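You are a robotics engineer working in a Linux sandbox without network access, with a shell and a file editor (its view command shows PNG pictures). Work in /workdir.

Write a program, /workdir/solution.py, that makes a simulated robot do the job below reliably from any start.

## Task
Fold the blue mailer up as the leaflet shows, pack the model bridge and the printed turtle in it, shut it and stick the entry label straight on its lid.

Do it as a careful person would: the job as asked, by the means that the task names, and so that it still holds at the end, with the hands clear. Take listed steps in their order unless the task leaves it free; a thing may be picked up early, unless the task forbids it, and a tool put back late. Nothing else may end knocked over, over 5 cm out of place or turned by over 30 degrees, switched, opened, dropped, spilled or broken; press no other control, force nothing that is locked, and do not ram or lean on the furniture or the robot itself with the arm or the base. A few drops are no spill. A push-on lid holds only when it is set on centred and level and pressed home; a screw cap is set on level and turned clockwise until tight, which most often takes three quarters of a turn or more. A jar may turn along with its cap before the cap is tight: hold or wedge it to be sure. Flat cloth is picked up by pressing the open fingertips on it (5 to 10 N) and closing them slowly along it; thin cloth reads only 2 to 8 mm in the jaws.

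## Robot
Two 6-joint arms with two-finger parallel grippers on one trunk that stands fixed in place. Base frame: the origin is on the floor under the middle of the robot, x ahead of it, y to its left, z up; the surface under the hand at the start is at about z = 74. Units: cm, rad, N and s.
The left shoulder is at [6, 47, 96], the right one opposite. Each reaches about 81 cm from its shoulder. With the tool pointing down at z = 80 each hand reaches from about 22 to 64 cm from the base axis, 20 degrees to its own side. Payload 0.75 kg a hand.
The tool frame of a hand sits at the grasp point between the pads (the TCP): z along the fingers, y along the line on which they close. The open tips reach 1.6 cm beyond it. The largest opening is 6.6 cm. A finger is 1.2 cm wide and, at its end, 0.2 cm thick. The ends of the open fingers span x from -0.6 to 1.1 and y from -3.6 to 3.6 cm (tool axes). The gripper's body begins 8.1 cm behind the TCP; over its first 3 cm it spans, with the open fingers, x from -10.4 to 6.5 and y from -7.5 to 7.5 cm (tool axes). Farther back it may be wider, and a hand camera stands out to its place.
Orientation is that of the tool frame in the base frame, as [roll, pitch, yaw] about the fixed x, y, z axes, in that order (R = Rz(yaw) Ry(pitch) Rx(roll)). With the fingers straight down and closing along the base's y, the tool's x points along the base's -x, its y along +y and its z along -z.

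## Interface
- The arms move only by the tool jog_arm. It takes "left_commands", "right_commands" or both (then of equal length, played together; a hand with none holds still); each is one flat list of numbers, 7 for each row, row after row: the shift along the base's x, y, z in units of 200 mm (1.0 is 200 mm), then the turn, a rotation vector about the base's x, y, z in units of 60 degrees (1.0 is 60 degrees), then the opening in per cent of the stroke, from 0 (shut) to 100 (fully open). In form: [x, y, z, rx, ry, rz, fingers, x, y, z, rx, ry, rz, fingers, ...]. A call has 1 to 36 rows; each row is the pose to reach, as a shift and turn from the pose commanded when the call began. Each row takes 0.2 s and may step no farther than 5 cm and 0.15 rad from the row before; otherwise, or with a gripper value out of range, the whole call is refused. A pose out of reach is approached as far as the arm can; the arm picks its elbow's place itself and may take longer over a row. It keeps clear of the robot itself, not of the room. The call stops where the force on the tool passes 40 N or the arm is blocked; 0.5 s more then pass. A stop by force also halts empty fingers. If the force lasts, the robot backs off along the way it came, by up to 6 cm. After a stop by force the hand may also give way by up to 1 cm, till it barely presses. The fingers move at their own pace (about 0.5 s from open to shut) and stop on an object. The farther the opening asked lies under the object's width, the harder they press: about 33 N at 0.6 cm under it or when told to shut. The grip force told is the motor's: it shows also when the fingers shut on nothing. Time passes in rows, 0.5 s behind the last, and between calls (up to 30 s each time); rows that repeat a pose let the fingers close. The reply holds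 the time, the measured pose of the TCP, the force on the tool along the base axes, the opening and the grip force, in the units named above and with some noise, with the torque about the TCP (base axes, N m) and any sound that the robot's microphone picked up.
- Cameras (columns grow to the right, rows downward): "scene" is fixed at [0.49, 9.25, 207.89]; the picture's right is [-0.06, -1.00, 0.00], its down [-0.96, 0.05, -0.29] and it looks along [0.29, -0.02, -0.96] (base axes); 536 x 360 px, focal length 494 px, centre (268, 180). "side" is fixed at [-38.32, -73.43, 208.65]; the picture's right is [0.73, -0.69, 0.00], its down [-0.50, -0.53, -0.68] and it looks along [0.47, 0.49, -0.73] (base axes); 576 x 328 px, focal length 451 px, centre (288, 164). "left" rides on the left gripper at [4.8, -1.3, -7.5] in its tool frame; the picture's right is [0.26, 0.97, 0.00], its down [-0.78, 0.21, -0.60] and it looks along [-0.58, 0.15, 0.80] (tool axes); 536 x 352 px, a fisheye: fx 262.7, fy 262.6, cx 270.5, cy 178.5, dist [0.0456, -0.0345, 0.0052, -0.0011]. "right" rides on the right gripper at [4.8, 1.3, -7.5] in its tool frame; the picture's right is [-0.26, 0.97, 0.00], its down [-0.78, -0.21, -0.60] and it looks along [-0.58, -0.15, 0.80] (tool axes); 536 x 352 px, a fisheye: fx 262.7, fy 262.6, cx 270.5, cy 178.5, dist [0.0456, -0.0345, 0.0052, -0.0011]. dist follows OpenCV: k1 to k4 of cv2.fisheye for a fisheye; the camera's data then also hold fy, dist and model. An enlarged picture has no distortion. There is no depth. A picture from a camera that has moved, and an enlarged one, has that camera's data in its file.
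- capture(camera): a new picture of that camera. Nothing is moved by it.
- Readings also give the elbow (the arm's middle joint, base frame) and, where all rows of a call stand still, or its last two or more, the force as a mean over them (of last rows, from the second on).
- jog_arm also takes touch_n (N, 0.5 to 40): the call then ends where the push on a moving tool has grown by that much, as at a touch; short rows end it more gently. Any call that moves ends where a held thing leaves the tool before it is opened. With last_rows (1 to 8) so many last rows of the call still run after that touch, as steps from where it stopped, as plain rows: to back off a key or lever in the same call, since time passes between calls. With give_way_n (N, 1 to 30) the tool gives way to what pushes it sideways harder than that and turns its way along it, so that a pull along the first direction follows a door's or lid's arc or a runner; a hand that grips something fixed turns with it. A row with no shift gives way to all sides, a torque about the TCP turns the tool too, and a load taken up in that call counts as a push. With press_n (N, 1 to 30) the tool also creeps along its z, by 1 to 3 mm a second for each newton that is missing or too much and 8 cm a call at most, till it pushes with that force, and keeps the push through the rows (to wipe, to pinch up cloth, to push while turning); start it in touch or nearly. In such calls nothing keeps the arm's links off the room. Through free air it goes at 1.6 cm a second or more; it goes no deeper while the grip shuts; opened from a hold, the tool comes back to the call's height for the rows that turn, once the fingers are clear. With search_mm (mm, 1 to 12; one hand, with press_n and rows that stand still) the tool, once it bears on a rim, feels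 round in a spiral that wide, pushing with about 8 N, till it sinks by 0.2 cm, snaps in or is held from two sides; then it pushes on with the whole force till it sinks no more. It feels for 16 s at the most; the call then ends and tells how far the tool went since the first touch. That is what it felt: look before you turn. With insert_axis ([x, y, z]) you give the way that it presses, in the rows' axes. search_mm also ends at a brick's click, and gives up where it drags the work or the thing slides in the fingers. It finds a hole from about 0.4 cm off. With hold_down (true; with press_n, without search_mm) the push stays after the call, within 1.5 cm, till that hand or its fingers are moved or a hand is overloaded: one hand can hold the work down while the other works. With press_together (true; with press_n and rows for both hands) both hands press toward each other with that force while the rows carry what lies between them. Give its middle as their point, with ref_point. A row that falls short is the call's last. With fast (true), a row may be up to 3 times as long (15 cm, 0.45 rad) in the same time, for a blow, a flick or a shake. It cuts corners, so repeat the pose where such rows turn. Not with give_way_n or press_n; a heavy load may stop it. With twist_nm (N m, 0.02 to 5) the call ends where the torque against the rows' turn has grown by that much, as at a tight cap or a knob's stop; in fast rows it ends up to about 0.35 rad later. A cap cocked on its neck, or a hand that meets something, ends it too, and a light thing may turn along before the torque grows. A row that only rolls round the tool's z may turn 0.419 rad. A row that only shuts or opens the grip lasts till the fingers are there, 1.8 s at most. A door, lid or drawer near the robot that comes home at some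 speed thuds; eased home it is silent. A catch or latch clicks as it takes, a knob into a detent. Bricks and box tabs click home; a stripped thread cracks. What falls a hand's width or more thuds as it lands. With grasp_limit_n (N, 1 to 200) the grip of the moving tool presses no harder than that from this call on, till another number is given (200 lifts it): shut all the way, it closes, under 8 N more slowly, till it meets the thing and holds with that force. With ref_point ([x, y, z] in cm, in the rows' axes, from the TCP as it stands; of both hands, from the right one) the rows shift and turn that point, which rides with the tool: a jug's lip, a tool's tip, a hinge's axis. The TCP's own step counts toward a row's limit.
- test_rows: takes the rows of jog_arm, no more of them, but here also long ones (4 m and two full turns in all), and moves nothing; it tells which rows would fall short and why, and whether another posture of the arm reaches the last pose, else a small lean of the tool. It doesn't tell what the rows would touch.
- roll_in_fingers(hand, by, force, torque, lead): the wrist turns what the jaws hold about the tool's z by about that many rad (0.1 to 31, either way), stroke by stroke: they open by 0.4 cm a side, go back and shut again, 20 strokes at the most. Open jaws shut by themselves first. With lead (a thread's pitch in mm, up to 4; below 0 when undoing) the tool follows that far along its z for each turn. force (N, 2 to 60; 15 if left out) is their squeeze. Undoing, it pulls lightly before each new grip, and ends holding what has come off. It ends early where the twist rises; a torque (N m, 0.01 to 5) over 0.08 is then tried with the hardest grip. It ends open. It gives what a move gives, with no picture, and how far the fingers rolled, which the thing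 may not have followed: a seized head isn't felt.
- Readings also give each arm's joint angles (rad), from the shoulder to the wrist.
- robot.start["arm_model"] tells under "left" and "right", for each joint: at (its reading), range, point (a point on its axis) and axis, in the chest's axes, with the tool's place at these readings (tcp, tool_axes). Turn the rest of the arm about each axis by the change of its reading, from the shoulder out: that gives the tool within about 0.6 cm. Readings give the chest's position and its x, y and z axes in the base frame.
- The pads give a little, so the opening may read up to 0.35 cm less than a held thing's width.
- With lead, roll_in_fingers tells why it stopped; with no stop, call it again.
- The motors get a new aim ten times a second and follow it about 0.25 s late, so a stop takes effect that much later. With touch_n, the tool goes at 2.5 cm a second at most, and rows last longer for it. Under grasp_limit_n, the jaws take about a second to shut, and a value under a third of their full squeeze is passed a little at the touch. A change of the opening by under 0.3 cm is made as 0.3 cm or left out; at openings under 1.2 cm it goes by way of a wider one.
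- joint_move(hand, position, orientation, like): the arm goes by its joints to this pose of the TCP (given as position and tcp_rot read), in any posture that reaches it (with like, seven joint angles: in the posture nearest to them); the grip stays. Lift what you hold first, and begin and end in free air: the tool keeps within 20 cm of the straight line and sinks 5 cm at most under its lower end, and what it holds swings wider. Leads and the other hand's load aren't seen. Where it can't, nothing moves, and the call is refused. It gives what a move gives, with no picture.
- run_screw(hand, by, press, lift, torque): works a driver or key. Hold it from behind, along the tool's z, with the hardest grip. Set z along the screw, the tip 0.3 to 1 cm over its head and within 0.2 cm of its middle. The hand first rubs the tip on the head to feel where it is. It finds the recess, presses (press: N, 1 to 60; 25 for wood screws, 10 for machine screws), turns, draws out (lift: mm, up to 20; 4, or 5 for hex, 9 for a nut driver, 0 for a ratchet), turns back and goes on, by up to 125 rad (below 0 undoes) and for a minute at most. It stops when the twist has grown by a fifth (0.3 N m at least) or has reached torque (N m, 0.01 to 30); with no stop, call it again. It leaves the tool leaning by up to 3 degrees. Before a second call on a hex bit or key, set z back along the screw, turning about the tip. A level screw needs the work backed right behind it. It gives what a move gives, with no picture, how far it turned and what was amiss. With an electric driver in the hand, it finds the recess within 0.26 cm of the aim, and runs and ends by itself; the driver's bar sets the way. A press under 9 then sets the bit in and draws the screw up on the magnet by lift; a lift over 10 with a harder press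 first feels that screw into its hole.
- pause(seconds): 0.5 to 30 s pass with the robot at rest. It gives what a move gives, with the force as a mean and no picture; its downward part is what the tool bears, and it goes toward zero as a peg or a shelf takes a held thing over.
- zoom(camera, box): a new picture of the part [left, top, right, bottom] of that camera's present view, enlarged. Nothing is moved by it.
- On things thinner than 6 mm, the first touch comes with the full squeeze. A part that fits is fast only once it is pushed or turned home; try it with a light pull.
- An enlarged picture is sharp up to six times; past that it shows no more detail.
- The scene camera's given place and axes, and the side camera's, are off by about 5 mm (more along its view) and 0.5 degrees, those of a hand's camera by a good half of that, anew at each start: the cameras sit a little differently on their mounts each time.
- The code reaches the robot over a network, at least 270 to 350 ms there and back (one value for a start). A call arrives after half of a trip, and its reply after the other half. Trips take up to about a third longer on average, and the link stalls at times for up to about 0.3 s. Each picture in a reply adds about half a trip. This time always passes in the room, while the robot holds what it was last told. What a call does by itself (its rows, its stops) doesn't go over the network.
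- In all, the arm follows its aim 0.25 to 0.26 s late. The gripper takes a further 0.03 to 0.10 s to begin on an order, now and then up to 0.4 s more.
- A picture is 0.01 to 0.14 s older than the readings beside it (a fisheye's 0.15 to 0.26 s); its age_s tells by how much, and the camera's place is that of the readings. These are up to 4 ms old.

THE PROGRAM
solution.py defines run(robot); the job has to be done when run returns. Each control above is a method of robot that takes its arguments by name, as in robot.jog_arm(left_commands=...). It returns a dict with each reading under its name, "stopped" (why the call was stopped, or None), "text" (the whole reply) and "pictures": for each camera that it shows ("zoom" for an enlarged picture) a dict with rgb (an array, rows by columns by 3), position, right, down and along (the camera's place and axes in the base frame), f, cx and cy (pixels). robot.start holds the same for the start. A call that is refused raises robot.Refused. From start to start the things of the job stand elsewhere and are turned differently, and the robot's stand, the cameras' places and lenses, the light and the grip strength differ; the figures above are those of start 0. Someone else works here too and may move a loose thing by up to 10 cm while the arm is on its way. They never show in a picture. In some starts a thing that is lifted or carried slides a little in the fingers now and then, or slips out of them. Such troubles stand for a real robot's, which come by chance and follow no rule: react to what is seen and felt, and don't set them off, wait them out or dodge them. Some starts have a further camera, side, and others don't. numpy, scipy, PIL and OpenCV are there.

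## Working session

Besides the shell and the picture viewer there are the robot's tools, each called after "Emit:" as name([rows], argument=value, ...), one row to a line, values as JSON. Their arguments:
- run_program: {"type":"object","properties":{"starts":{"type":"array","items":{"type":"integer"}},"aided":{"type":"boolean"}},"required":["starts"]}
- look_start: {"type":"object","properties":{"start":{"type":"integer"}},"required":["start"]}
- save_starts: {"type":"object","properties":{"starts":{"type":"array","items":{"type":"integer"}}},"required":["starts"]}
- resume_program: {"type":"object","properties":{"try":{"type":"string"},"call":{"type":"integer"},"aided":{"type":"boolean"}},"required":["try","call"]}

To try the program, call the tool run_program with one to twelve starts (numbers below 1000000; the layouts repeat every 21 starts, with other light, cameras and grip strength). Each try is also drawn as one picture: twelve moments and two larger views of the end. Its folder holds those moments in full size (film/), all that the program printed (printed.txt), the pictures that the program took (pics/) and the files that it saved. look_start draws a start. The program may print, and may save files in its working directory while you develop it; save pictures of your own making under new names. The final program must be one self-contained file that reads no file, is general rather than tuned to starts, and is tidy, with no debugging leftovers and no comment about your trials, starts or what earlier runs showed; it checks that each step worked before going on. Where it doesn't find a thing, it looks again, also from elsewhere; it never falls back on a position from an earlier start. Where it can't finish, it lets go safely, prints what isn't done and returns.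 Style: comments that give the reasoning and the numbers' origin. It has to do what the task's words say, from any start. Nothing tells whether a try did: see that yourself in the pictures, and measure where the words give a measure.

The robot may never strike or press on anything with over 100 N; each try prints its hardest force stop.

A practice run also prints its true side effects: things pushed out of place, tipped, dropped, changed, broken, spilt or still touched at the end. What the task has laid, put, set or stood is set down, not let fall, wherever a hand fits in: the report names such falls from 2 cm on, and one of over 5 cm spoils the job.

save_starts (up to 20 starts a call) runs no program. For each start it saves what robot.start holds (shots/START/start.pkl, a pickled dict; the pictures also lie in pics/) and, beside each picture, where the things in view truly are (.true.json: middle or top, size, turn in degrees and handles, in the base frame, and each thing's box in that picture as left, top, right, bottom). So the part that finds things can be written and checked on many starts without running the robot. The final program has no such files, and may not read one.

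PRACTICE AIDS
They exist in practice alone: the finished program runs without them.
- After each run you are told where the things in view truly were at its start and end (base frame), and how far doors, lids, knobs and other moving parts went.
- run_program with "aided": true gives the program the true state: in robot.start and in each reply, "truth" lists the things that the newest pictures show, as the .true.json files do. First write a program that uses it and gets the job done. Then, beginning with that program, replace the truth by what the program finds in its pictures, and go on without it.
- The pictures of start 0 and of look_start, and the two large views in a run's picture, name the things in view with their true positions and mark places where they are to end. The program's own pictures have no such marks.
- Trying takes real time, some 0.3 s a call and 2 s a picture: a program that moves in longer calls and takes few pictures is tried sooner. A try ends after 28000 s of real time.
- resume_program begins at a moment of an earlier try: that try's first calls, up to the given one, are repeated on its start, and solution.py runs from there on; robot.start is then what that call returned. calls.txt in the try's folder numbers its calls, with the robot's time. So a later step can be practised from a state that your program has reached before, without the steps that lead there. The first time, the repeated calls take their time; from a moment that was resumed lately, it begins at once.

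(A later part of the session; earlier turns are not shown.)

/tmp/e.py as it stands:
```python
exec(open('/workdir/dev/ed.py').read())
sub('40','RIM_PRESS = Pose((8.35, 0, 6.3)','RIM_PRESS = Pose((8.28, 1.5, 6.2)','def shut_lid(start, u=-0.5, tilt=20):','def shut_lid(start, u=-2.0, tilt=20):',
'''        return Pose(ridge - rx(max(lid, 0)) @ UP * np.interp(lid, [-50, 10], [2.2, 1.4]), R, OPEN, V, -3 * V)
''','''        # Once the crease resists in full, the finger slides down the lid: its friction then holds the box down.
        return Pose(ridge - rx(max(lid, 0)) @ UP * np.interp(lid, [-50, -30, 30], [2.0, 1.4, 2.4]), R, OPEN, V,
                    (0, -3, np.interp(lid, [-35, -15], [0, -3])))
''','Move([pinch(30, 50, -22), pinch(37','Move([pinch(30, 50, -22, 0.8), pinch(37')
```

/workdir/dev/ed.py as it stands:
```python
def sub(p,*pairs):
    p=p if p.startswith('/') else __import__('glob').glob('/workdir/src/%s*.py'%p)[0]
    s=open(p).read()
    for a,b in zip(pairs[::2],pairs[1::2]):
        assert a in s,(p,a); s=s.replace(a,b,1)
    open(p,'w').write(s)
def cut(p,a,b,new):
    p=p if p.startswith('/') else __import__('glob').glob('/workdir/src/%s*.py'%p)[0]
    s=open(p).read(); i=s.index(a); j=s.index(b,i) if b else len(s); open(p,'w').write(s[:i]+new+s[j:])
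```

```bash
cd /workdir && cat src/10_motion.py; cat mk.sh; cat dev/rep.py
```

```text
# ---------------------------------------------------------------- the arms

OPEN = 6.6                                # the largest opening
TIP = np.array([0.25, 0.0, 1.6])          # middle of the fingers' ends, tool frame
POINT_DOWN = np.diag([-1.0, 1.0, -1.0])


def axes(camera, tilt=0.0, bank=0.0):
    """Tool axes for fingers that point down, with the hand camera toward azimuth `camera`.

    `tilt` leans the hand toward its camera, `bank` across that, toward azimuth `camera` - 90.
    """
    return rz(camera) @ rx(bank) @ ry(tilt) @ rz(180) @ POINT_DOWN


def camera_frame(picture):
    right, down, along = (picture[axis] for axis in ("right", "down", "along"))
    return Frame(picture["position"], Rotation.from_matrix(np.column_stack([right, down, along])).as_matrix())


class Pose:
    """Where a hand is to be: the middle of its fingertips, its axes and its opening.

    With `finger`, `point` is the end of the finger that lies toward that direction.
    `force` is what the fingertips are to exert there.
    """

    def __init__(self, point, R, gap=0.0, finger=(0, 0, 0), force=(0, 0, 0)):
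        self.p = np.asarray(point, float) - np.sign(R[:, 1] @ finger) * gap / 2 * R[:, 1]
        self.R = R
        self.gap = gap
        self.force = np.asarray(force, float)

    def mirrored(self):
        flip = np.array([-1, 1, 1])
        return Pose(self.p * flip, flip[:, None] * self.R * [1, -1, 1], self.gap, force=self.force * flip)

    def of(self, hand):
        """Poses are written for the right hand."""
        return self if hand == "right" else self.mirrored()

    def placed(self, frame):
        return Pose(frame(self.p), frame.R @ self.R, self.gap, force=frame.R @ self.force)

    def pushing(self, force):
        return Pose(self.p, self.R, self.gap, force=force)

    def shifted(self, by):
        return Pose(self.p + by, self.R, self.gap)

    def raised(self, by):
        return self.shifted(by * UP)

    def backed(self, by):
        return self.shifted(-by * self.R[:, 2])

    def opened(self, gap):
        return Pose(self.p, self.R, gap)

    @property
    def tool(self):
        return Frame(self.p - self.R @ TIP, self.R)


class Arm:
    """Kinematics of one arm, with what makes it differ from its readings and commands."""

    JOINTS = [0, 1, 3, 4, 5, 6]                       # the third of the seven readings is a dummy
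    TOOL = np.array([[0, 0, 1.0], [0, 1, 0], [-1, 0, 0]])   # tool axes in the last link's

    def __init__(self, hand, start):
        model = start["arm_model"][hand]
        points = np.array(model["point"]) + start["chest position"]
        self.hand = hand
        self.shoulder = points[1]
        self.upper = np.linalg.norm(points[3] - points[1])
        self.fore = np.linalg.norm(points[5] - points[3])
        self.reach = np.linalg.norm(np.array(model["tcp"]) + start["chest position"] - points[5])
        bend = np.arccos(unit(points[3] - points[1]) @ unit(points[5] - points[3]))
        self.crook = model["at"][3] - bend             # the elbow sits ahead of the upper arm's line
        turn = np.sign(model["axis"][0][2])           # the left arm's three rolls count the other way
        self.sense = np.array([turn, 1, 1, turn, 1, turn])
        self.range = np.array(model["range"])[self.JOINTS]
        self.offsets = np.zeros(6)                    # true minus read joint angles
        self.mount = np.zeros(6)                      # the hand camera's shift (cm) and turn (rad)
        self.read(start)
        self.camera = self.tool_read.inv() @ camera_frame(start["pictures"][hand])
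        self.gap = self.read_gap
        self.laden = False
        self.goal = self.q.copy()                     # read angles that the last move aimed at
        self.push = np.zeros(3)                       # and the force that it was to exert
        self.drag = np.zeros(6)                       # side of the friction band of each joint
        # The hands start pointing straight down and hang below their command.
        self.command = Frame([*self.tool_read.p[:2], self.tool_read.p[2] + 0.65], POINT_DOWN)
        self.doubt = 0.7                              # the share of a miss that is put down to that guess

    def read(self, reply):
        self.tool_read = Frame(reply[self.hand + "_position"],
                               Rotation.from_euler("xyz", reply[self.hand + "_tcp_rot"]).as_matrix())
        self.q = np.array(reply[self.hand + "_joint angles"])[self.JOINTS]
        self.read_gap = reply[self.hand + "_finger_gap"]
        self.force = np.array(reply[self.hand + "_wrist_force"])

    def links(self, q):
        """Elbow, wrist and tool axes at the joint angles q."""
        a = np.degrees(q * self.sense)
        waist = rz(a[0])
        elbow = self.shoulder + waist @ ry(a[1] + np.degrees(self.crook)) @ (self.upper * UP)
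        fore = waist @ ry(a[1] + a[2] - 90)
        return elbow, elbow + self.fore * fore[:, 0], fore @ rx(a[3]) @ ry(a[4]) @ rx(a[5]) @ self.TOOL

    def forward(self, q):
        _, wrist, R = self.links(q)
        return Frame(wrist + self.reach * R[:, 2], R)

    def inverse(self, tool):
        """Joint angles for one tool frame or a stack of them, with the elbow up and the wrist bent down.

        Also gives how far the wrist is from the shoulder.
        """
        d = tool.p - self.reach * tool.R[..., 2] - self.shoulder
        far = np.linalg.norm(d, axis=-1)
        lift = np.arccos(np.clip((self.upper ** 2 + far ** 2 - self.fore ** 2) / (2 * self.upper * far), -1, 1))
        bend = np.arccos(np.clip((far ** 2 - self.upper ** 2 - self.fore ** 2) / (2 * self.upper * self.fore), -1, 1))
        waist, lean = np.arctan2(d[..., 1], d[..., 0]), np.arccos(d[..., 2] / far) - lift
        fore = Rotation.from_euler("ZY", np.stack([waist, lean + bend - np.pi / 2], -1))
        W = fore.inv().as_matrix() @ tool.R @ self.TOOL.T
        q = [waist, lean - self.crook, bend + self.crook, np.arctan2(W[..., 1, 0], -W[..., 2, 0]),
             np.arccos(np.clip(W[..., 0, 0], -1, 1)), np.arctan2(W[..., 0, 1], W[..., 0, 2])]
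        return np.stack(q, -1) * self.sense, far

    def ease(self, tool):
        """Read joint angles for true tool frames, and their margin from the arm's limits (cm, or tenths of a rad)."""
        q, far = self.inverse(tool)
        q = q - self.offsets
        stops = np.minimum(q - self.range[:, 0], self.range[:, 1] - q).min(-1)
        # The wrist has to pass the arm's own base. A straight wrist is singular: its two rolls would spin.
        margins = [self.upper + self.fore - 0.7 - far, far - 15, 10 * (stops - 0.06), 10 * (q[..., 4] - 0.1)]
        return q, np.min(margins, axis=0)

    def angles_for(self, pose):
        q, margin = self.ease(pose.tool)
        if margin < -0.4:                             # the margins are for planning; a move may use some up
            raise OutOfReach(f"the {self.hand} arm cannot take its hand to {np.round(pose.p)}")
        return q

    def pose_at(self, q, gap):
        tool = self.forward(q + self.offsets)
        return Pose(tool(TIP), tool.R, gap)

    @property
    def pose(self):
        """Where the hand truly is."""
        return self.pose_at(self.q, self.read_gap)

    @property
    def target(self):
        """Where the hand was last sent."""
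        return self.pose_at(self.goal, self.gap)

    def miss(self, pose):
        return apart(self.pose.tool, pose.tool)

    def load(self, q):
        """Gravity's moments (N m) on the joints, from rough link masses (kg)."""
        elbow, wrist, R = self.links(q)
        out = rz(np.degrees(q[0] * self.sense[0]))[:, 0]
        e, w, t = (elbow - self.shoulder) @ out, (wrist - elbow) @ out, R[:, 2] @ out
        at_elbow = 0.0981 * (1.64 * w + 10.0 * t)
        return np.array([0, at_elbow + 0.0981 * 2.79 * e, at_elbow, 0, 0, 0])

    def sag(self, q):
        """How far the joints rest beyond their command (fitted: rad per N m)."""
        return self.load(q) * [0, 0.002, 0.0011, 0, 0, 0]

    def band(self, q):
        """How far friction makes each joint trail its command (fitted; it grows with load)."""
        return ([2, 2.5, 4, 3.4, 3.8, 3] + np.abs(self.load(q)) * [0, 1.2, 0.8, 0, 0, 0]) / 1000

    def give(self, q, force):
        """How far each joint's command has to lead for the fingertips to exert a force.

        The waist is by far the softest joint, so a plain push beyond a surface would
        come out askew. Measured: 3 mm/N across the arm, 0.5 along it and 0.85 downward.
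        """
        if not force.any():
            return np.zeros(6)
        here = self.forward(q)(TIP)
        levers = np.array([self.forward(q + d)(TIP) - here for d in 1e-4 * np.eye(6)]) / 1e-2
        return levers @ force * [0.0125, 0.0029, 0.0033, 0.016, 0.003, 0]

    def command_for(self, q, drag, push):
        return self.forward(q - self.sag(q) + drag * self.band(q) + self.give(q, push))

    def halt(self, push):
        """Guess the command of an arm that has not got to where it was sent."""
        self.command = self.command_for(self.q, 0, push)
        self.goal, self.push, self.doubt = self.q.copy(), push, 0.7

    def way_back(self, row):
        """Rows that take a halted arm back to the command of an earlier row."""
        return [(blend(self.command, row[0], share), *row[1:]) for share in (0.3, 0.6, 0.85, 1)]

    def between(self, q0, pose, step, swing, least=1):
        """Joint angles, one set a row, that take the fingertips straight to a pose.

        With `swing` the wrist joints go evenly to their new angles, which keeps a large
        turn off the straight wrist and the roll's end stops; else the tool turns evenly.
        """
        first = self.pose_at(q0, pose.gap)
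        q1 = self.angles_for(pose)
        turn = to_rotvec(pose.R @ first.R.T)
        spin = np.abs(q1 - q0).max() / 0.12 if swing else np.abs(q1 - q0).max() / 0.3
        count = int(np.ceil(max(1, least, np.linalg.norm(pose.p - first.p) / step, np.linalg.norm(turn) / 0.09, spin)))
        path = []
        for t in np.arange(1, count + 1) / count:
            point = first.p + t * (pose.p - first.p)
            if swing:
                q = q0 + t * (q1 - q0)
                q[:3] = least_squares(lambda a: self.pose_at(np.r_[a, q[3:]], 0).p - point, q[:3], method="lm").x
            else:
                q = self.angles_for(Pose(point, from_rotvec(t * turn) @ first.R))
            if np.abs(q - (path[-1] if path else q0)).max() > 0.8:
                raise OutOfReach(f"the {self.hand} wrist would flip on the way to {np.round(pose.p)}")
            path.append(q)
        return path

    def plan(self, poses, step, swing):
        """Commands, one a row, that make up for sag and friction on the way through poses."""
        rows = []
        q0, drag, last, before, gap = self.goal, self.drag, self.command, self.push, self.gap
        for pose in poses:
            ramp = int(np.ceil(np.linalg.norm(pose.force - before) / 5))
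            if pose.force.any():
                path = self.between(q0, pose, step, swing, ramp)
                ramp = len(path)
            else:                                     # stop pushing before leaving, or the work is dragged
                path = [q0] * ramp + self.between(q0, pose, step, swing)
            for i, q in enumerate(path, 1):
                push = pose.force if i >= ramp else before + (pose.force - before) * i / ramp
                # A joint that moves by 2 mrad has to be pulled from the far edge of its band.
                drag = np.clip(drag + (q - q0) / 0.001, -1, 1)
                for share in np.arange(1, 0.4, -0.05):                # rather push less than be refused
                    command = self.command_for(q, drag, share * push)
                    if not push.any() or off_platform(self.hand, command, pose.gap) > 0.5:
                        break
                turn = to_rotvec(command.R @ last.R.T)                # a row may go 0.15 rad and 5 cm at most
                parts = int(max(np.linalg.norm(turn) / 0.145, np.linalg.norm(command.p - last.p) / 4.8)) + 1
                for t in np.arange(1, parts + 1) / parts:
                    rows.append((blend(last, command, t), gap + (pose.gap - gap) * i / len(path), q, drag, push))
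                q0, last = q, command
            before, gap = pose.force, pose.gap
        return rows


class Rig:
    """The robot, moved by true poses of its fingertips."""

    def __init__(self, robot):
        self.robot = robot
        self.arms = {hand: Arm(hand, robot.start) for hand in HANDS}
        self.scene_mount = np.zeros(6)                # the scene camera's shift (cm) and turn (rad)
        self.clicks = 0

    def __getitem__(self, hand):
        return self.arms[hand]

    def take(self, reply):
        for arm in self.arms.values():
            arm.read(reply)
        self.clicks += sum("heard" in line and "click" in line for line in reply["text"].split("\n"))

    def move(self, paths, step=1.0, swing=False, rest=0, free=False, **options):
        """Take each named hand through its poses; `step` is cm a row.

        `free` says that the hands end in free air, where any miss is an error in the
        command that we keep track of, and is learnt from. Returns whether the move ran through.
        """
        plans = {hand: self[hand].plan([poses] if isinstance(poses, Pose) else poses, step, swing)
                 for hand, poses in paths.items()}
        count = max(map(len, plans.values())) + rest
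        if not self.play({hand: rows + rows[-1:] * (count - len(rows)) for hand, rows in plans.items()}, options):
            return False
        if free:
            for hand in plans:
                arm = self[hand]
                miss = arm.pose.p - arm.target.p
                if np.linalg.norm(miss) > 0.9:        # more than friction explains
                    arm.doubt = 0.7
                arm.command.p += arm.doubt * np.clip(miss, -2, 2)
                arm.doubt = max(0.2, 0.65 * arm.doubt)
        return True

    def play(self, plans, options):
        """Send rows to the robot, 36 at a time."""
        holding = {hand: (arm.command, arm.gap, arm.goal, arm.drag, arm.push) for hand, arm in self.arms.items()
                   if hand not in plans and arm.push.any()}
        while any(plans.values()):
            orders = {}
            for hand, rows in plans.items():
                start = self[hand].command
                orders[hand + "_commands"] = [float(n) for command, gap, *_ in rows[:36] for n in (
                    *(command.p - start.p) / 20, *to_rotvec(command.R @ start.R.T) / np.radians(60),
                    np.clip(100 * gap / OPEN, 0, 100))]
            reply = self.robot.jog_arm(**orders, **options)
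            for hand, rows in plans.items():
                arm = self[hand]
                arm.command, arm.gap, arm.goal, arm.drag, arm.push = rows[:36][-1]
            self.take(reply)
            if not reply["stopped"] and "out of reach" not in reply["text"]:
                plans = {hand: rows[36:] for hand, rows in plans.items()}
                continue
            for hand, arm in self.arms.items():
                if reply["stopped"]:                  # that resets both commands
                    arm.halt(np.zeros(3))
                elif f"{hand} hand out of reach" in reply["text"] or arm.miss(arm.target) > 3:
                    arm.halt(arm.push)
            # Card that slides from between the jaws is taken for a lost load; then the fold goes on.
            row = re.search(r"stopped in row (\d+).*left the tool", reply["text"])
            go_on = row and not any(arm.laden for arm in self.arms.values())
            # The other hand's push has ended too; it takes that up again, a little less if it may have been too much.
            self.play({hand: self[hand].way_back(last)[:4 if go_on else 3] for hand, last in holding.items()}, {})
            if not go_on:
                return False
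            plans = {hand: self[hand].way_back(rows[:int(row[1])][-1]) + rows[int(row[1]):]
                     for hand, rows in plans.items()}
        return True
#!/usr/bin/env python3
import sys,glob,zlib,base64,os
os.chdir('/workdir')
exp=sys.argv[1] if len(sys.argv)>1 else 'dev/e.py'
s=''.join(open(f).read() for f in sorted(glob.glob('src/*.py')))
if exp!='final':
    res=name=None
    if len(sys.argv)>2:
        run,name=sys.argv[2].split(':'); d=sorted(glob.glob('runs/%s*'%run))[-1]
        if name[0]=='@':
            import pickle; f=open(d+'/states.pkl','rb')
            while 1:
                n,i,b=pickle.load(f)
                if n>=int(name[1:]): b=zlib.decompress(b); name='%d_'%(i-1); break
        else: b=open('%s/state_%s.pkl'%(d,name),'rb').read()
        res=base64.b64encode(zlib.compress(b)).decode(); print('resume',d,'call',int(b.split(b'\n')[0]))
    s+=open('dev/dev.py').read()+'RESUME=%r\nFROM=%r\n'%(res,name)+open(exp).read()
compile(s,'solution.py','exec'); open('solution.py','w').write(s)
import sys,pickle,glob,json,os,numpy as np,time
from PIL import Image
exec(''.join(open(f).read() for f in sorted(glob.glob('/workdir/src/*.py'))))
np.set_printoptions(suppress=True,precision=2,linewidth=200)
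def ab(n): return 'lid' if n=='lid' else ''.join(w[0] for w in n.split())
class Run:
    def __init__(s,name):
        s.d=sorted(glob.glob('/workdir/runs/%s'%name))[-1]; st=int(s.d.split('start')[1]); s.looks=[]
        class R: start=pickle.load(open(s.d+'/start.pkl' if os.path.exists(s.d+'/start.pkl') else f'/workdir/shots/{st}/start.pkl','rb'))
        s.rig=Rig(R); z=[int(l.split()[0]) for l in open(s.d+'/calls.txt') if 'zoom' in l]
        s.files=dict(zip(z[::-1],sorted(glob.glob(s.d+'/pics/*zoom.png'),key=lambda f:-int(f.split('/')[-1].split('_')[0]))))
        with open(s.d+'/looks.pkl','rb') as f:
            while 1:
                try: s.looks.append(pickle.load(f))
                except EOFError: break
    def pic(s,call):
        f=s.files[call]; p=json.load(open(f[:-3]+'json')); p['rgb']=np.array(Image.open(f).convert('RGB')); return p
    def at(s,call): return min(s.looks,key=lambda l:abs(l['views'][-1][1]-call))
    def views(s,l):
        for h in HANDS: s.rig[h].offsets,s.rig[h].mount=l['cal'][0][h]
        s.rig.scene_mount=l['cal'][1]; out=[]
        for name,call,arms in l['views']:
            for h in HANDS: s.rig[h].q,s.rig[h].read_gap=arms[h]
            out.append(View(s.rig,name,s.pic(call)))
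        return out
def M(t): return Mailer(on_table(*t[0]),t[1])
def overlay(v,m):
    im=np.uint8(v.rgb).copy(); im[v.card==0]=im[v.card==0]*.6+np.array([40,0,40])
    if m is not None:
        r=v.render(m); im[cv2.morphologyEx(r,cv2.MORPH_GRADIENT,np.ones((2,2)))>0]=(255,255,0)
    return im
def show(ims,cols=3,h=360,out='/tmp/a.png'):
    ims=[cv2.resize(i,(i.shape[1]*h//i.shape[0],h),interpolation=cv2.INTER_AREA) for i in ims]
    rows=[np.hstack(ims[i:i+cols]) for i in range(0,len(ims),cols)]; w=max(r.shape[1] for r in rows)
    Image.fromarray(np.vstack([np.pad(r,((0,0),(0,w-r.shape[1]),(0,0))) for r in rows])).save(out)
def tr(l): return {n:l['truth']['blue mailer '+n]['now'] for n in PANELS if 'blue mailer '+n in l['truth']}
if __name__=='__main__':
    ims=[]
    for a in sys.argv[1:]:
        n,cs=a.split(':'); r=Run(n)
        for c in cs.split(','):
            l=r.at(int(c)); vs=r.views(l); print([(v[0],v[1]) for v in l['views']],' '.join('%s=%.0f/%s'%(ab(k),v,'%.0f'%tr(l)[k] if k in tr(l) else '') for k,v in l['fit'][1].items() if abs(v)>3))
            ims+=[overlay(v,M(l['fit'])) for v in vs]+[np.zeros((360,2,3),np.uint8)]*(3-len(vs))
    show(ims)
```

```bash
cd /workdir && ls runs/121_start119/ runs/121_start119/film; ls runs/121_start119/pics/*.png | tail -32 | tr '\n' ' '; echo; ls runs/121_start125/pics/*.png | tail -32 | tr '\n' ' '; cat mont.py; cat dev/dev.py; cat dev/e.py
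```

```text
runs/121_start119/:
calls.txt
film
film.png
pics
printed.txt
solution.py

runs/121_start119/film:
00_0s.png
01_41s.png
02_81s.png
03_143s.png
04_209s.png
05_304s.png
06_480s.png
07_667s.png
08_870s.png
09_1019s.png
10_1201s.png
11_1352s.png
runs/121_start119/pics/545_zoom.png runs/121_start119/pics/546_zoom.png runs/121_start119/pics/548_zoom.png runs/121_start119/pics/549_zoom.png runs/121_start119/pics/550_zoom.png runs/121_start119/pics/554_zoom.png runs/121_start119/pics/555_zoom.png runs/121_start119/pics/556_zoom.png runs/121_start119/pics/558_zoom.png runs/121_start119/pics/559_zoom.png runs/121_start119/pics/565_zoom.png runs/121_start119/pics/566_zoom.png runs/121_start119/pics/567_zoom.png runs/121_start119/pics/568_zoom.png runs/121_start119/pics/571_zoom.png runs/121_start119/pics/572_zoom.png runs/121_start119/pics/573_zoom.png runs/121_start119/pics/575_zoom.png runs/121_start119/pics/576_zoom.png runs/121_start119/pics/577_zoom.png runs/121_start119/pics/589_zoom.png runs/121_start119/pics/590_zoom.png runs/121_start119/pics/593_zoom.png runs/121_start119/pics/594_zoom.png runs/121_start119/pics/595_zoom.png runs/121_start119/pics/607_zoom.png runs/121_start119/pics/608_zoom.png runs/121_start119/pics/610_zoom.png runs/121_start119/pics/611_zoom.png runs/121_start119/pics/612_zoom.png runs/121_start119/pics/625_zoom.png runs/121_start119/pics/626_zoom.png 
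runs/121_start125/pics/482_zoom.png runs/121_start125/pics/483_zoom.png runs/121_start125/pics/487_zoom.png runs/121_start125/pics/488_zoom.png runs/121_start125/pics/489_zoom.png runs/121_start125/pics/491_zoom.png runs/121_start125/pics/492_zoom.png runs/121_start125/pics/493_zoom.png runs/121_start125/pics/497_zoom.png runs/121_start125/pics/498_zoom.png runs/121_start125/pics/499_zoom.png runs/121_start125/pics/500_zoom.png runs/121_start125/pics/502_zoom.png runs/121_start125/pics/503_zoom.png runs/121_start125/pics/504_zoom.png runs/121_start125/pics/509_zoom.png runs/121_start125/pics/510_zoom.png runs/121_start125/pics/511_zoom.png runs/121_start125/pics/512_zoom.png runs/121_start125/pics/514_zoom.png runs/121_start125/pics/515_zoom.png runs/121_start125/pics/516_zoom.png runs/121_start125/pics/520_zoom.png runs/121_start125/pics/521_zoom.png runs/121_start125/pics/522_zoom.png runs/121_start125/pics/523_zoom.png runs/121_start125/pics/525_zoom.png runs/121_start125/pics/526_zoom.png runs/121_start125/pics/527_zoom.png runs/121_start125/pics/532_zoom.png runs/121_start125/pics/533_zoom.png runs/121_start125/pics/534_zoom.png import sys
from PIL import Image, ImageDraw
def mont(files, out, cols=2, scale=1.0, label=True):
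    ims=[Image.open(f).convert('RGB') for f in files]
    ims=[i.resize((int(i.width*scale),int(i.height*scale)),Image.LANCZOS) for i in ims]
    w=max(i.width for i in ims); h=max(i.height for i in ims)
    rows=(len(ims)+cols-1)//cols
    M=Image.new('RGB',(w*cols,h*rows))
    for k,i in enumerate(ims):
        if label: ImageDraw.Draw(i).text((3,3),'/'.join(files[k].split('/')[-3::2]),fill=(255,255,0))
        M.paste(i,((k%cols)*w,(k//cols)*h))
    M.save(out)
if __name__=='__main__':
    mont(sys.argv[4:], sys.argv[1], int(sys.argv[2]), float(sys.argv[3]))

import pickle, base64, zlib, time, traceback, sys
np.set_printoptions(suppress=True,precision=1,linewidth=200)
DRY=globals().get('DRY',False)
LOG=sys.stdout if DRY else open('log.txt','w',buffering=1)
TRACE=open('trace.txt','w',buffering=1)
def log(*a): print(*a,file=LOG); print(*a,file=TRACE)
def ab(n): return 'lid' if n=='lid' else ''.join(w[0] for w in n.split())
class Counter:
    def __init__(s,robot,n=0): s._r=robot; s.n=n; s.T={}; s.fresh={}; s.clock=0; s.pics=[]
    def __getattr__(s,k):
        f=getattr(s._r,k)
        if k in('start','Refused') or not callable(f): return f
        def g(**kw):
            s.n+=1; r=f(**kw); s.clock=r.get('clock',s.clock)
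            if k=='jog_arm':
                s.fresh={}; t=' '.join(l for l in r['text'].split('\n') if not l.startswith(("left_", "right_", "chest", "clock", "left joints", "right joints", "stops so"))).strip()
                if t and not DRY: log('  !!',s.n,t[:130].replace('the force on the tool passed its limit','FORCE').split('(the readings')[0])
            else:
                for t in r.get('truth',[]): s.T[t['name']]=s.fresh[t['name']]=t
            return r
        return g
class _P(pickle.Pickler):
    def persistent_id(s,o):
        if isinstance(o,Counter): return 'robot'
        if isinstance(o,type) and globals().get(o.__name__) is o and o.__module__==Counter.__module__: return o.__name__
def mark(name,robot,obj):
    with open('state_%s.pkl'%name,'wb') as f: f.write(b'%d\n'%robot.n); _P(f).dump(obj)
def restore(robot):
    import io
    f=io.BytesIO(zlib.decompress(base64.b64decode(RESUME))); robot.n=int(f.readline())
    u=pickle.Unpickler(f); u.persistent_load=lambda k: robot if k=='robot' else globals()[k]
    return u.load()
Arm.doubt=.3; Bench.label_held=False
def fs(F): return '(%.1f %.1f %.0f)'%(*F.p[:2],F.yaw)
def wrapm(cls,name,after):
    old=getattr(cls,name)
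    def f(s,*a,**k):
        r=old(s,*a,**k); after(s,r,*a,**k); return r
    setattr(cls,name,f)
LOOKLOG=[]
def spy(job):
    R=job.robot; G=globals(); fit=G['fit_mailer']; last={}
    def on_view(s,v,*a): v.call=R.n; v.arms={h:(s.rig[h].q.copy(),s.rig[h].read_gap) for h in HANDS}
    wrapm(Bench,'view',on_view)
    def fit2(views,m,loose,doubts):
        t=time.process_time(); r=m if DRY else fit(views,m,loose,doubts); last[r]=agreement(views[0],r)
        fr=lambda m:((*m.frame.p[:2],m.frame.yaw),m.folds)
        if not DRY:
            with open('looks.pkl','ab') as f: pickle.dump(dict(views=[(v.name,v.call,v.arms) for v in views],guess=fr(m),fit=fr(r),loose=loose,doubts=doubts,truth=dict(R.fresh),K=getattr(job,'K',None) and (job.K.p,job.K.R),cal=({h:(job.rig[h].offsets,job.rig[h].mount) for h in HANDS},job.rig.scene_mount)),f)
        return r
    G['fit_mailer']=fit2
    def on_look(s,r,expected=None,*a,**k):
        m=R.fresh.get('blue mailer'); M=s.mailer; txt='n%d'%len(last)*(len(last)>1); ag=last[M]; last.clear(); bad=ag<.9
        if m:
            T=on_table(*m['centre'][:2],m['yaw'])
            if not hasattr(s,'K'): s.K=M.frame@T.inv()
            e=(s.K@T).inv()@M.frame; txt+=' e(%.1f %.1f %.0f)'%(*e.p[:2],e.yaw)+(' TILT %d'%m['tilt'] if m['tilt']>1 else ''); bad|=np.abs(e.p).max()>.35 or abs(e.yaw)>2 or m['tilt']>1
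        for n in PANELS:
            t=R.fresh.get('blue mailer '+n,{}).get('now'); a=M.folds[n]; off=t is not None and abs(t-a)>(25 if 'wing' in n and a<50 else 14); bad|=off
            if n in (expected or()) or off: txt+=' %s=%.0f'%(ab(n),a)+('' if t is None else '/%.0f'%t)+'*'*int(off)
        line='  %s %d %s a%.2f %s'%('L' if expected else 'l',R.n,fs(M.frame),ag,txt)
        log(line) if expected or bad else print(line,file=TRACE)
    wrapm(Bench,'look',on_look)
    wrapm(Bench,'drag',lambda s,r,g: log('  drag',R.n,fs(g),'got',fs(s.mailer.frame)))
    wrapm(Bench,'slide',lambda s,r,h,g: log('  slide',R.n,fs(g),'got',fs(s.mailer.frame)))
    wrapm(Bench,'carry',lambda s,r,t,p,**k: log('  carried',R.n,t.name,fs(s.toys[t.name]) if t.name in s.toys else 'box'))
    li=G['label_in']
    def li2(v,f): r=li(v,f); log('  label_in',R.n,r and fs(r)); return r
    G['label_in']=li2
    def on_move(s,ok,paths,**k):
        F=job.mailer.frame if job.mailer else Frame()
        print('    m',R.n,sys._getframe(2).f_code.co_name,' | '.join('%s %s e%s F%s g%.1f'%(h[0],F.inv()(s[h].target.p),F.R.T@(s[h].pose.p-s[h].target.p),np.round(F.R.T@s[h].force).astype(int),s[h].read_gap) for h in HANDS if h in paths or s[h].push.any()),file=TRACE)
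    wrapm(Rig,'move',on_move)
    def keep(*a,**k):
        if DRY: return
        import io
        j=copy.copy(job); j.mailer=job.mailer and Mailer(job.mailer.frame,job.mailer.folds); f=io.BytesIO(); f.write(b'%d\n'%R.n); _P(f).dump(j)
        with open('states.pkl','ab') as g: pickle.dump((R.n,getattr(job,'step',0),zlib.compress(f.getvalue())),g)
    wrapm(Rig,'move',keep); wrapm(Bench,'look',keep)
    G['print']=lambda *a,file=None,**k: __import__('builtins').print(*a,file=file,**k) if file else log('  P',R.n,*a)

def snap(job,name,point,size,tag):
    cam=job.cameras[name]
    if name in HANDS: cam.q=job.rig[name].q
    cam.place(); v=job.view(name,np.asarray(point,float),size); cv2.imwrite('v%s.png'%tag,np.uint8(v.rgb[...,::-1]))
def steps(robot,job,stop=99):
    t0=time.time()
    for i,(name,step) in enumerate(job.steps()):
        if RESUME and i<=int(FROM.split('_')[0]) or i>stop: continue
        job.step=i
        try: step()
        except Exception as e:
            log('FAIL',i,name,robot.n,repr(e),' < '.join('%s:%d'%(f.name,f.lineno) for f in traceback.extract_tb(e.__traceback__)[:0:-1] if f.name not in('f','until','<lambda>'))); return False
        mark(i,robot,job); log('== %d: call %d, %.0f s sim, %.0f real'%(i,robot.n,robot.clock,time.time()-t0))
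    return True
def begin(robot):
    if not RESUME and not DRY: pickle.dump(robot.start,open('start.pkl','wb'))
    robot=Counter(robot); job=restore(robot) if RESUME else Job(robot); spy(job); return robot,job
def truth(job,tag,side='left',pic=True):
    R=job.robot; R.fresh.clear(); p=job.mailer.frame((SIDE[side]*8,0,3))
    snap(job,'scene',p,14,tag)
    log('  T',R.n,tag,' '.join('%s=%.0f'%(ab(n[12:]),t['now']) for n,t in R.fresh.items() if 'now' in t and OTHER[side] not in n and ab(n[12:]) not in('llw','rlw','lid','tf')),'tilt',R.fresh.get('blue mailer',{}).get('tilt'))
def where(job,tag,size=24,names=('lid','tuck flap','front wall')):
    R=job.robot; R.fresh.clear(); snap(job,'scene',job.mailer.frame((0,0,5)),size,tag); m=R.fresh['blue mailer']; T=job.mailer.frame.inv()@job.K@on_table(*m['centre'][:2],m['yaw'])
    log('  W',R.n,tag,fs(T),'tilt',m['tilt'],' '.join('%s=%.0f'%(ab(n),R.fresh.get('blue mailer '+n,{}).get('now',-99)) for n in names))
@functools.lru_cache(None)
def _sdf():
    chart, flat = Chart((-30, -20), (30, 35), 40), Mailer(Frame()); mask = chart.drawn(flat.slabs.values())
    return chart,(cv2.distanceTransform(1 - mask, cv2.DIST_L2, 0) - cv2.distanceTransform(mask, cv2.DIST_L2, 0)) / chart.scale
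def tiperr(v,F):
    chart,beyond=_sdf(); px,out=v.card_edges(); eye=v.eye; d=lambda px: sample(beyond, chart.cells(F.inv()(v.points(px, TABLE_Z + CARD))))
    g=np.linalg.norm(v.points(px + out, TABLE_Z) - v.points(px, TABLE_Z), axis=1); k=(np.abs(d(px))<1.5)&(g<.5)&(d(px+out)-d(px)>.6*g); px,g=px[k],g[k]
    def f(x): v.eye=nudged(eye,x*[1,1,1,.05,.05,.05]); return np.r_[np.arctan((d(px)/g+.45)/2)*2,x]
    x=least_squares(f,np.zeros(6),lambda x:approx_fprime(x,f,.01)).x; m1=np.median(np.abs(f(x))); tip=v.tool(TIP)
    return 'n%d m%.2f true-believed %s rot %s'%(len(px),m1,np.round(F.R.T@(v.eye(eye.inv()(tip))-tip),2).tolist(),np.degrees(F.R.T@to_rotvec(v.eye.R@eye.R.T)))
def run(robot):
    steps(*begin(robot))
```

```bash
cd /workdir && python3 mont.py /tmp/a.png 5 0.6 $(ls runs/121_start119/pics/*.png | tail -30)
```

```text
(no output)
```

View /tmp/a.png

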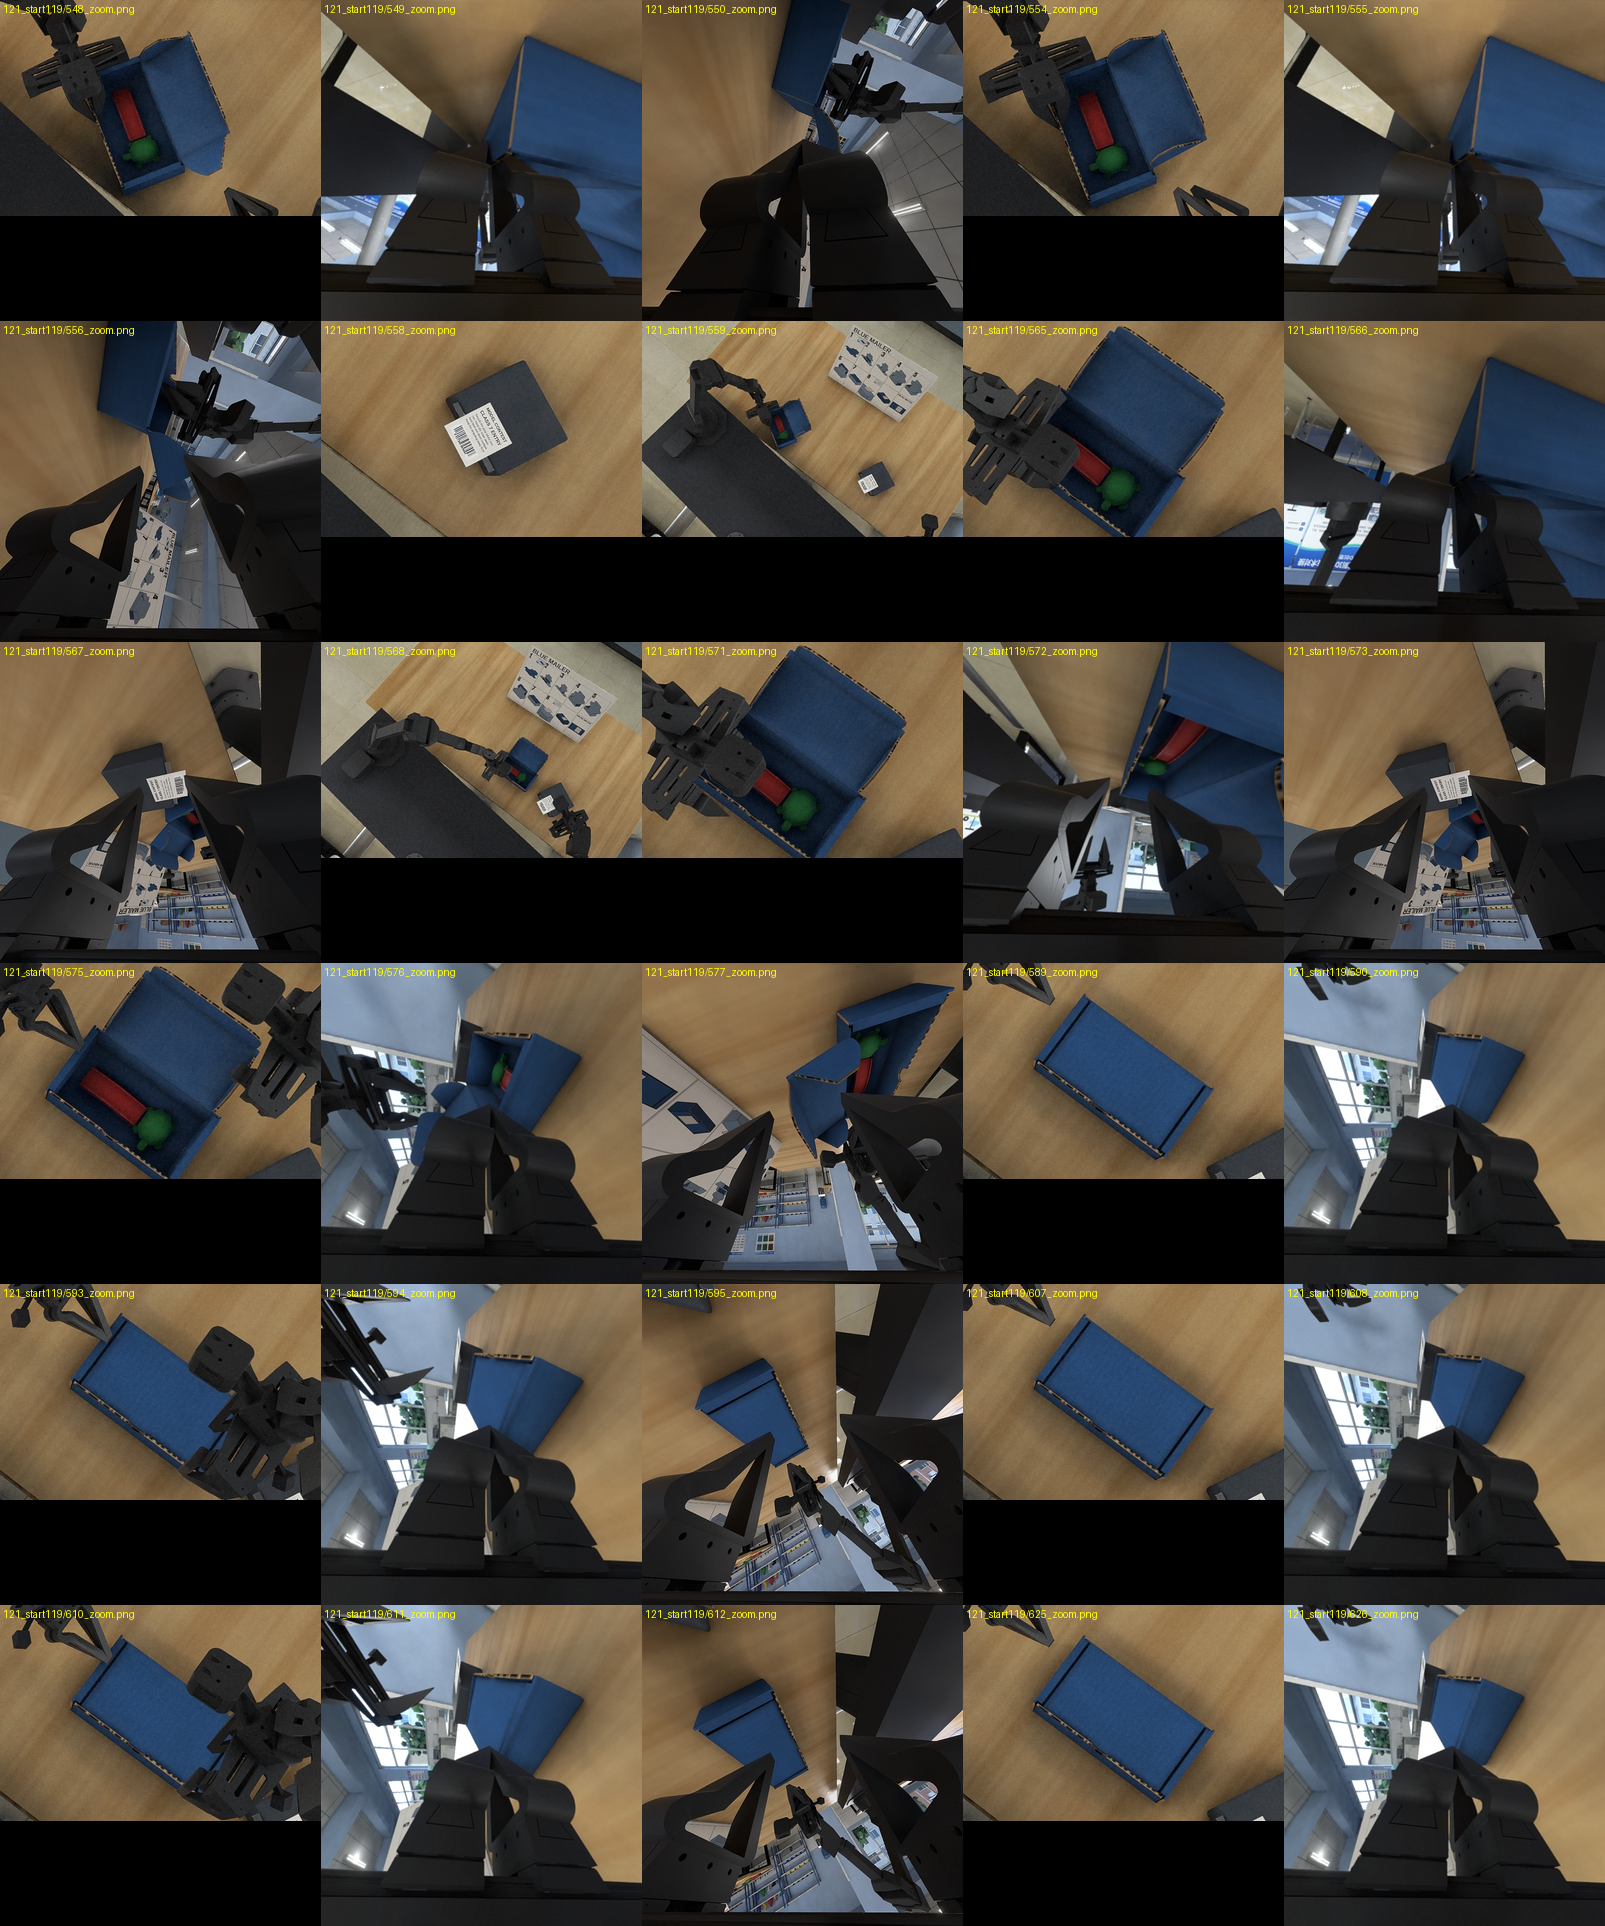

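```bash
cd /workdir && python3 mont.py /tmp/a.png 5 0.6 $(ls runs/121_start125/pics/*.png | tail -25)
```

```text
(no output)
```

View /tmp/a.png

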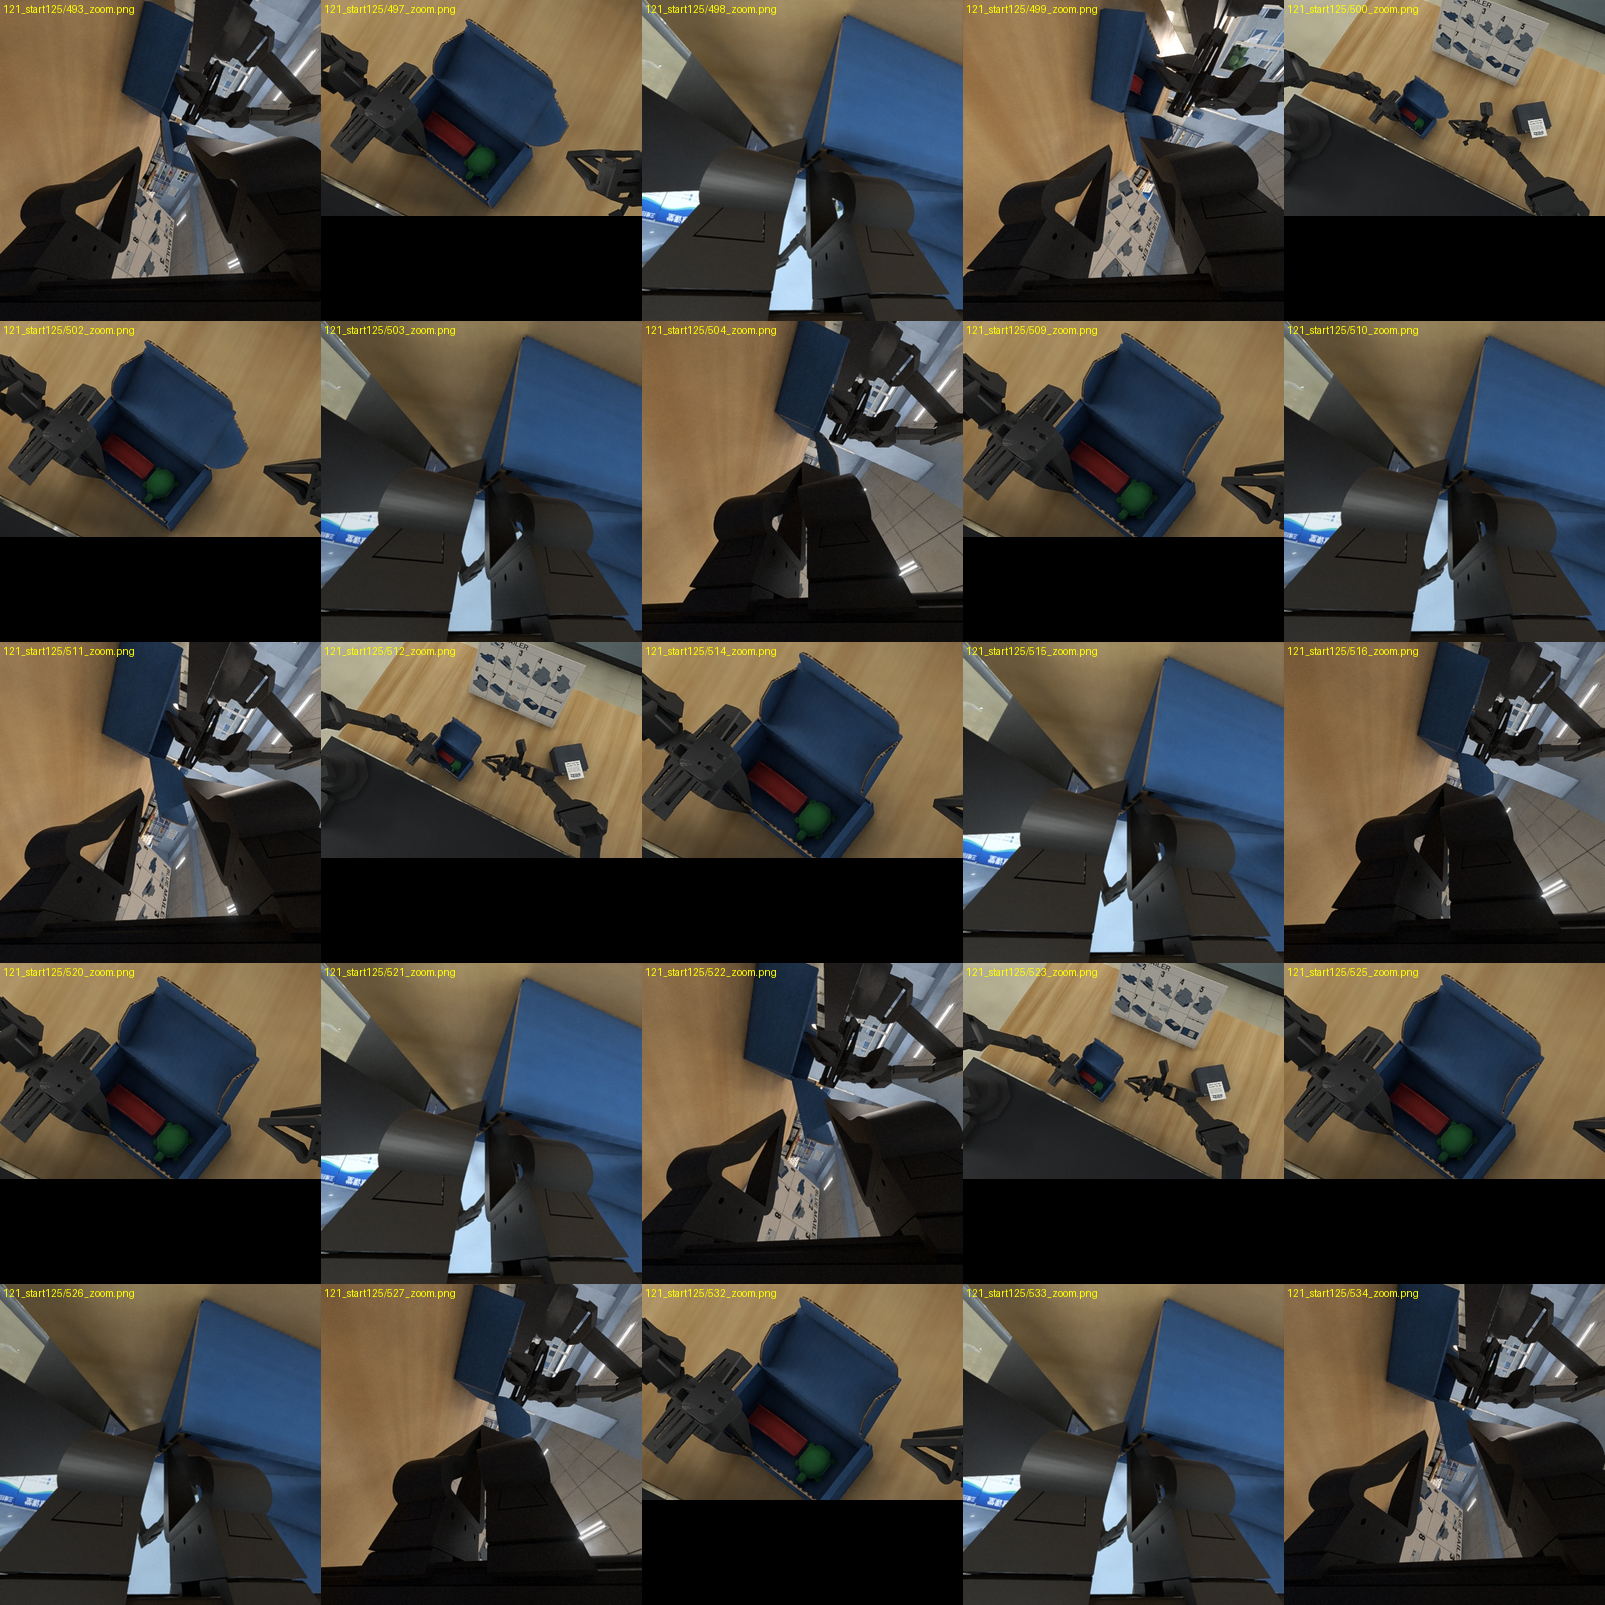

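```bash
cd /workdir && cp solution.py bak120/final121.py; ./mk.sh
```

```text
(no output)
```

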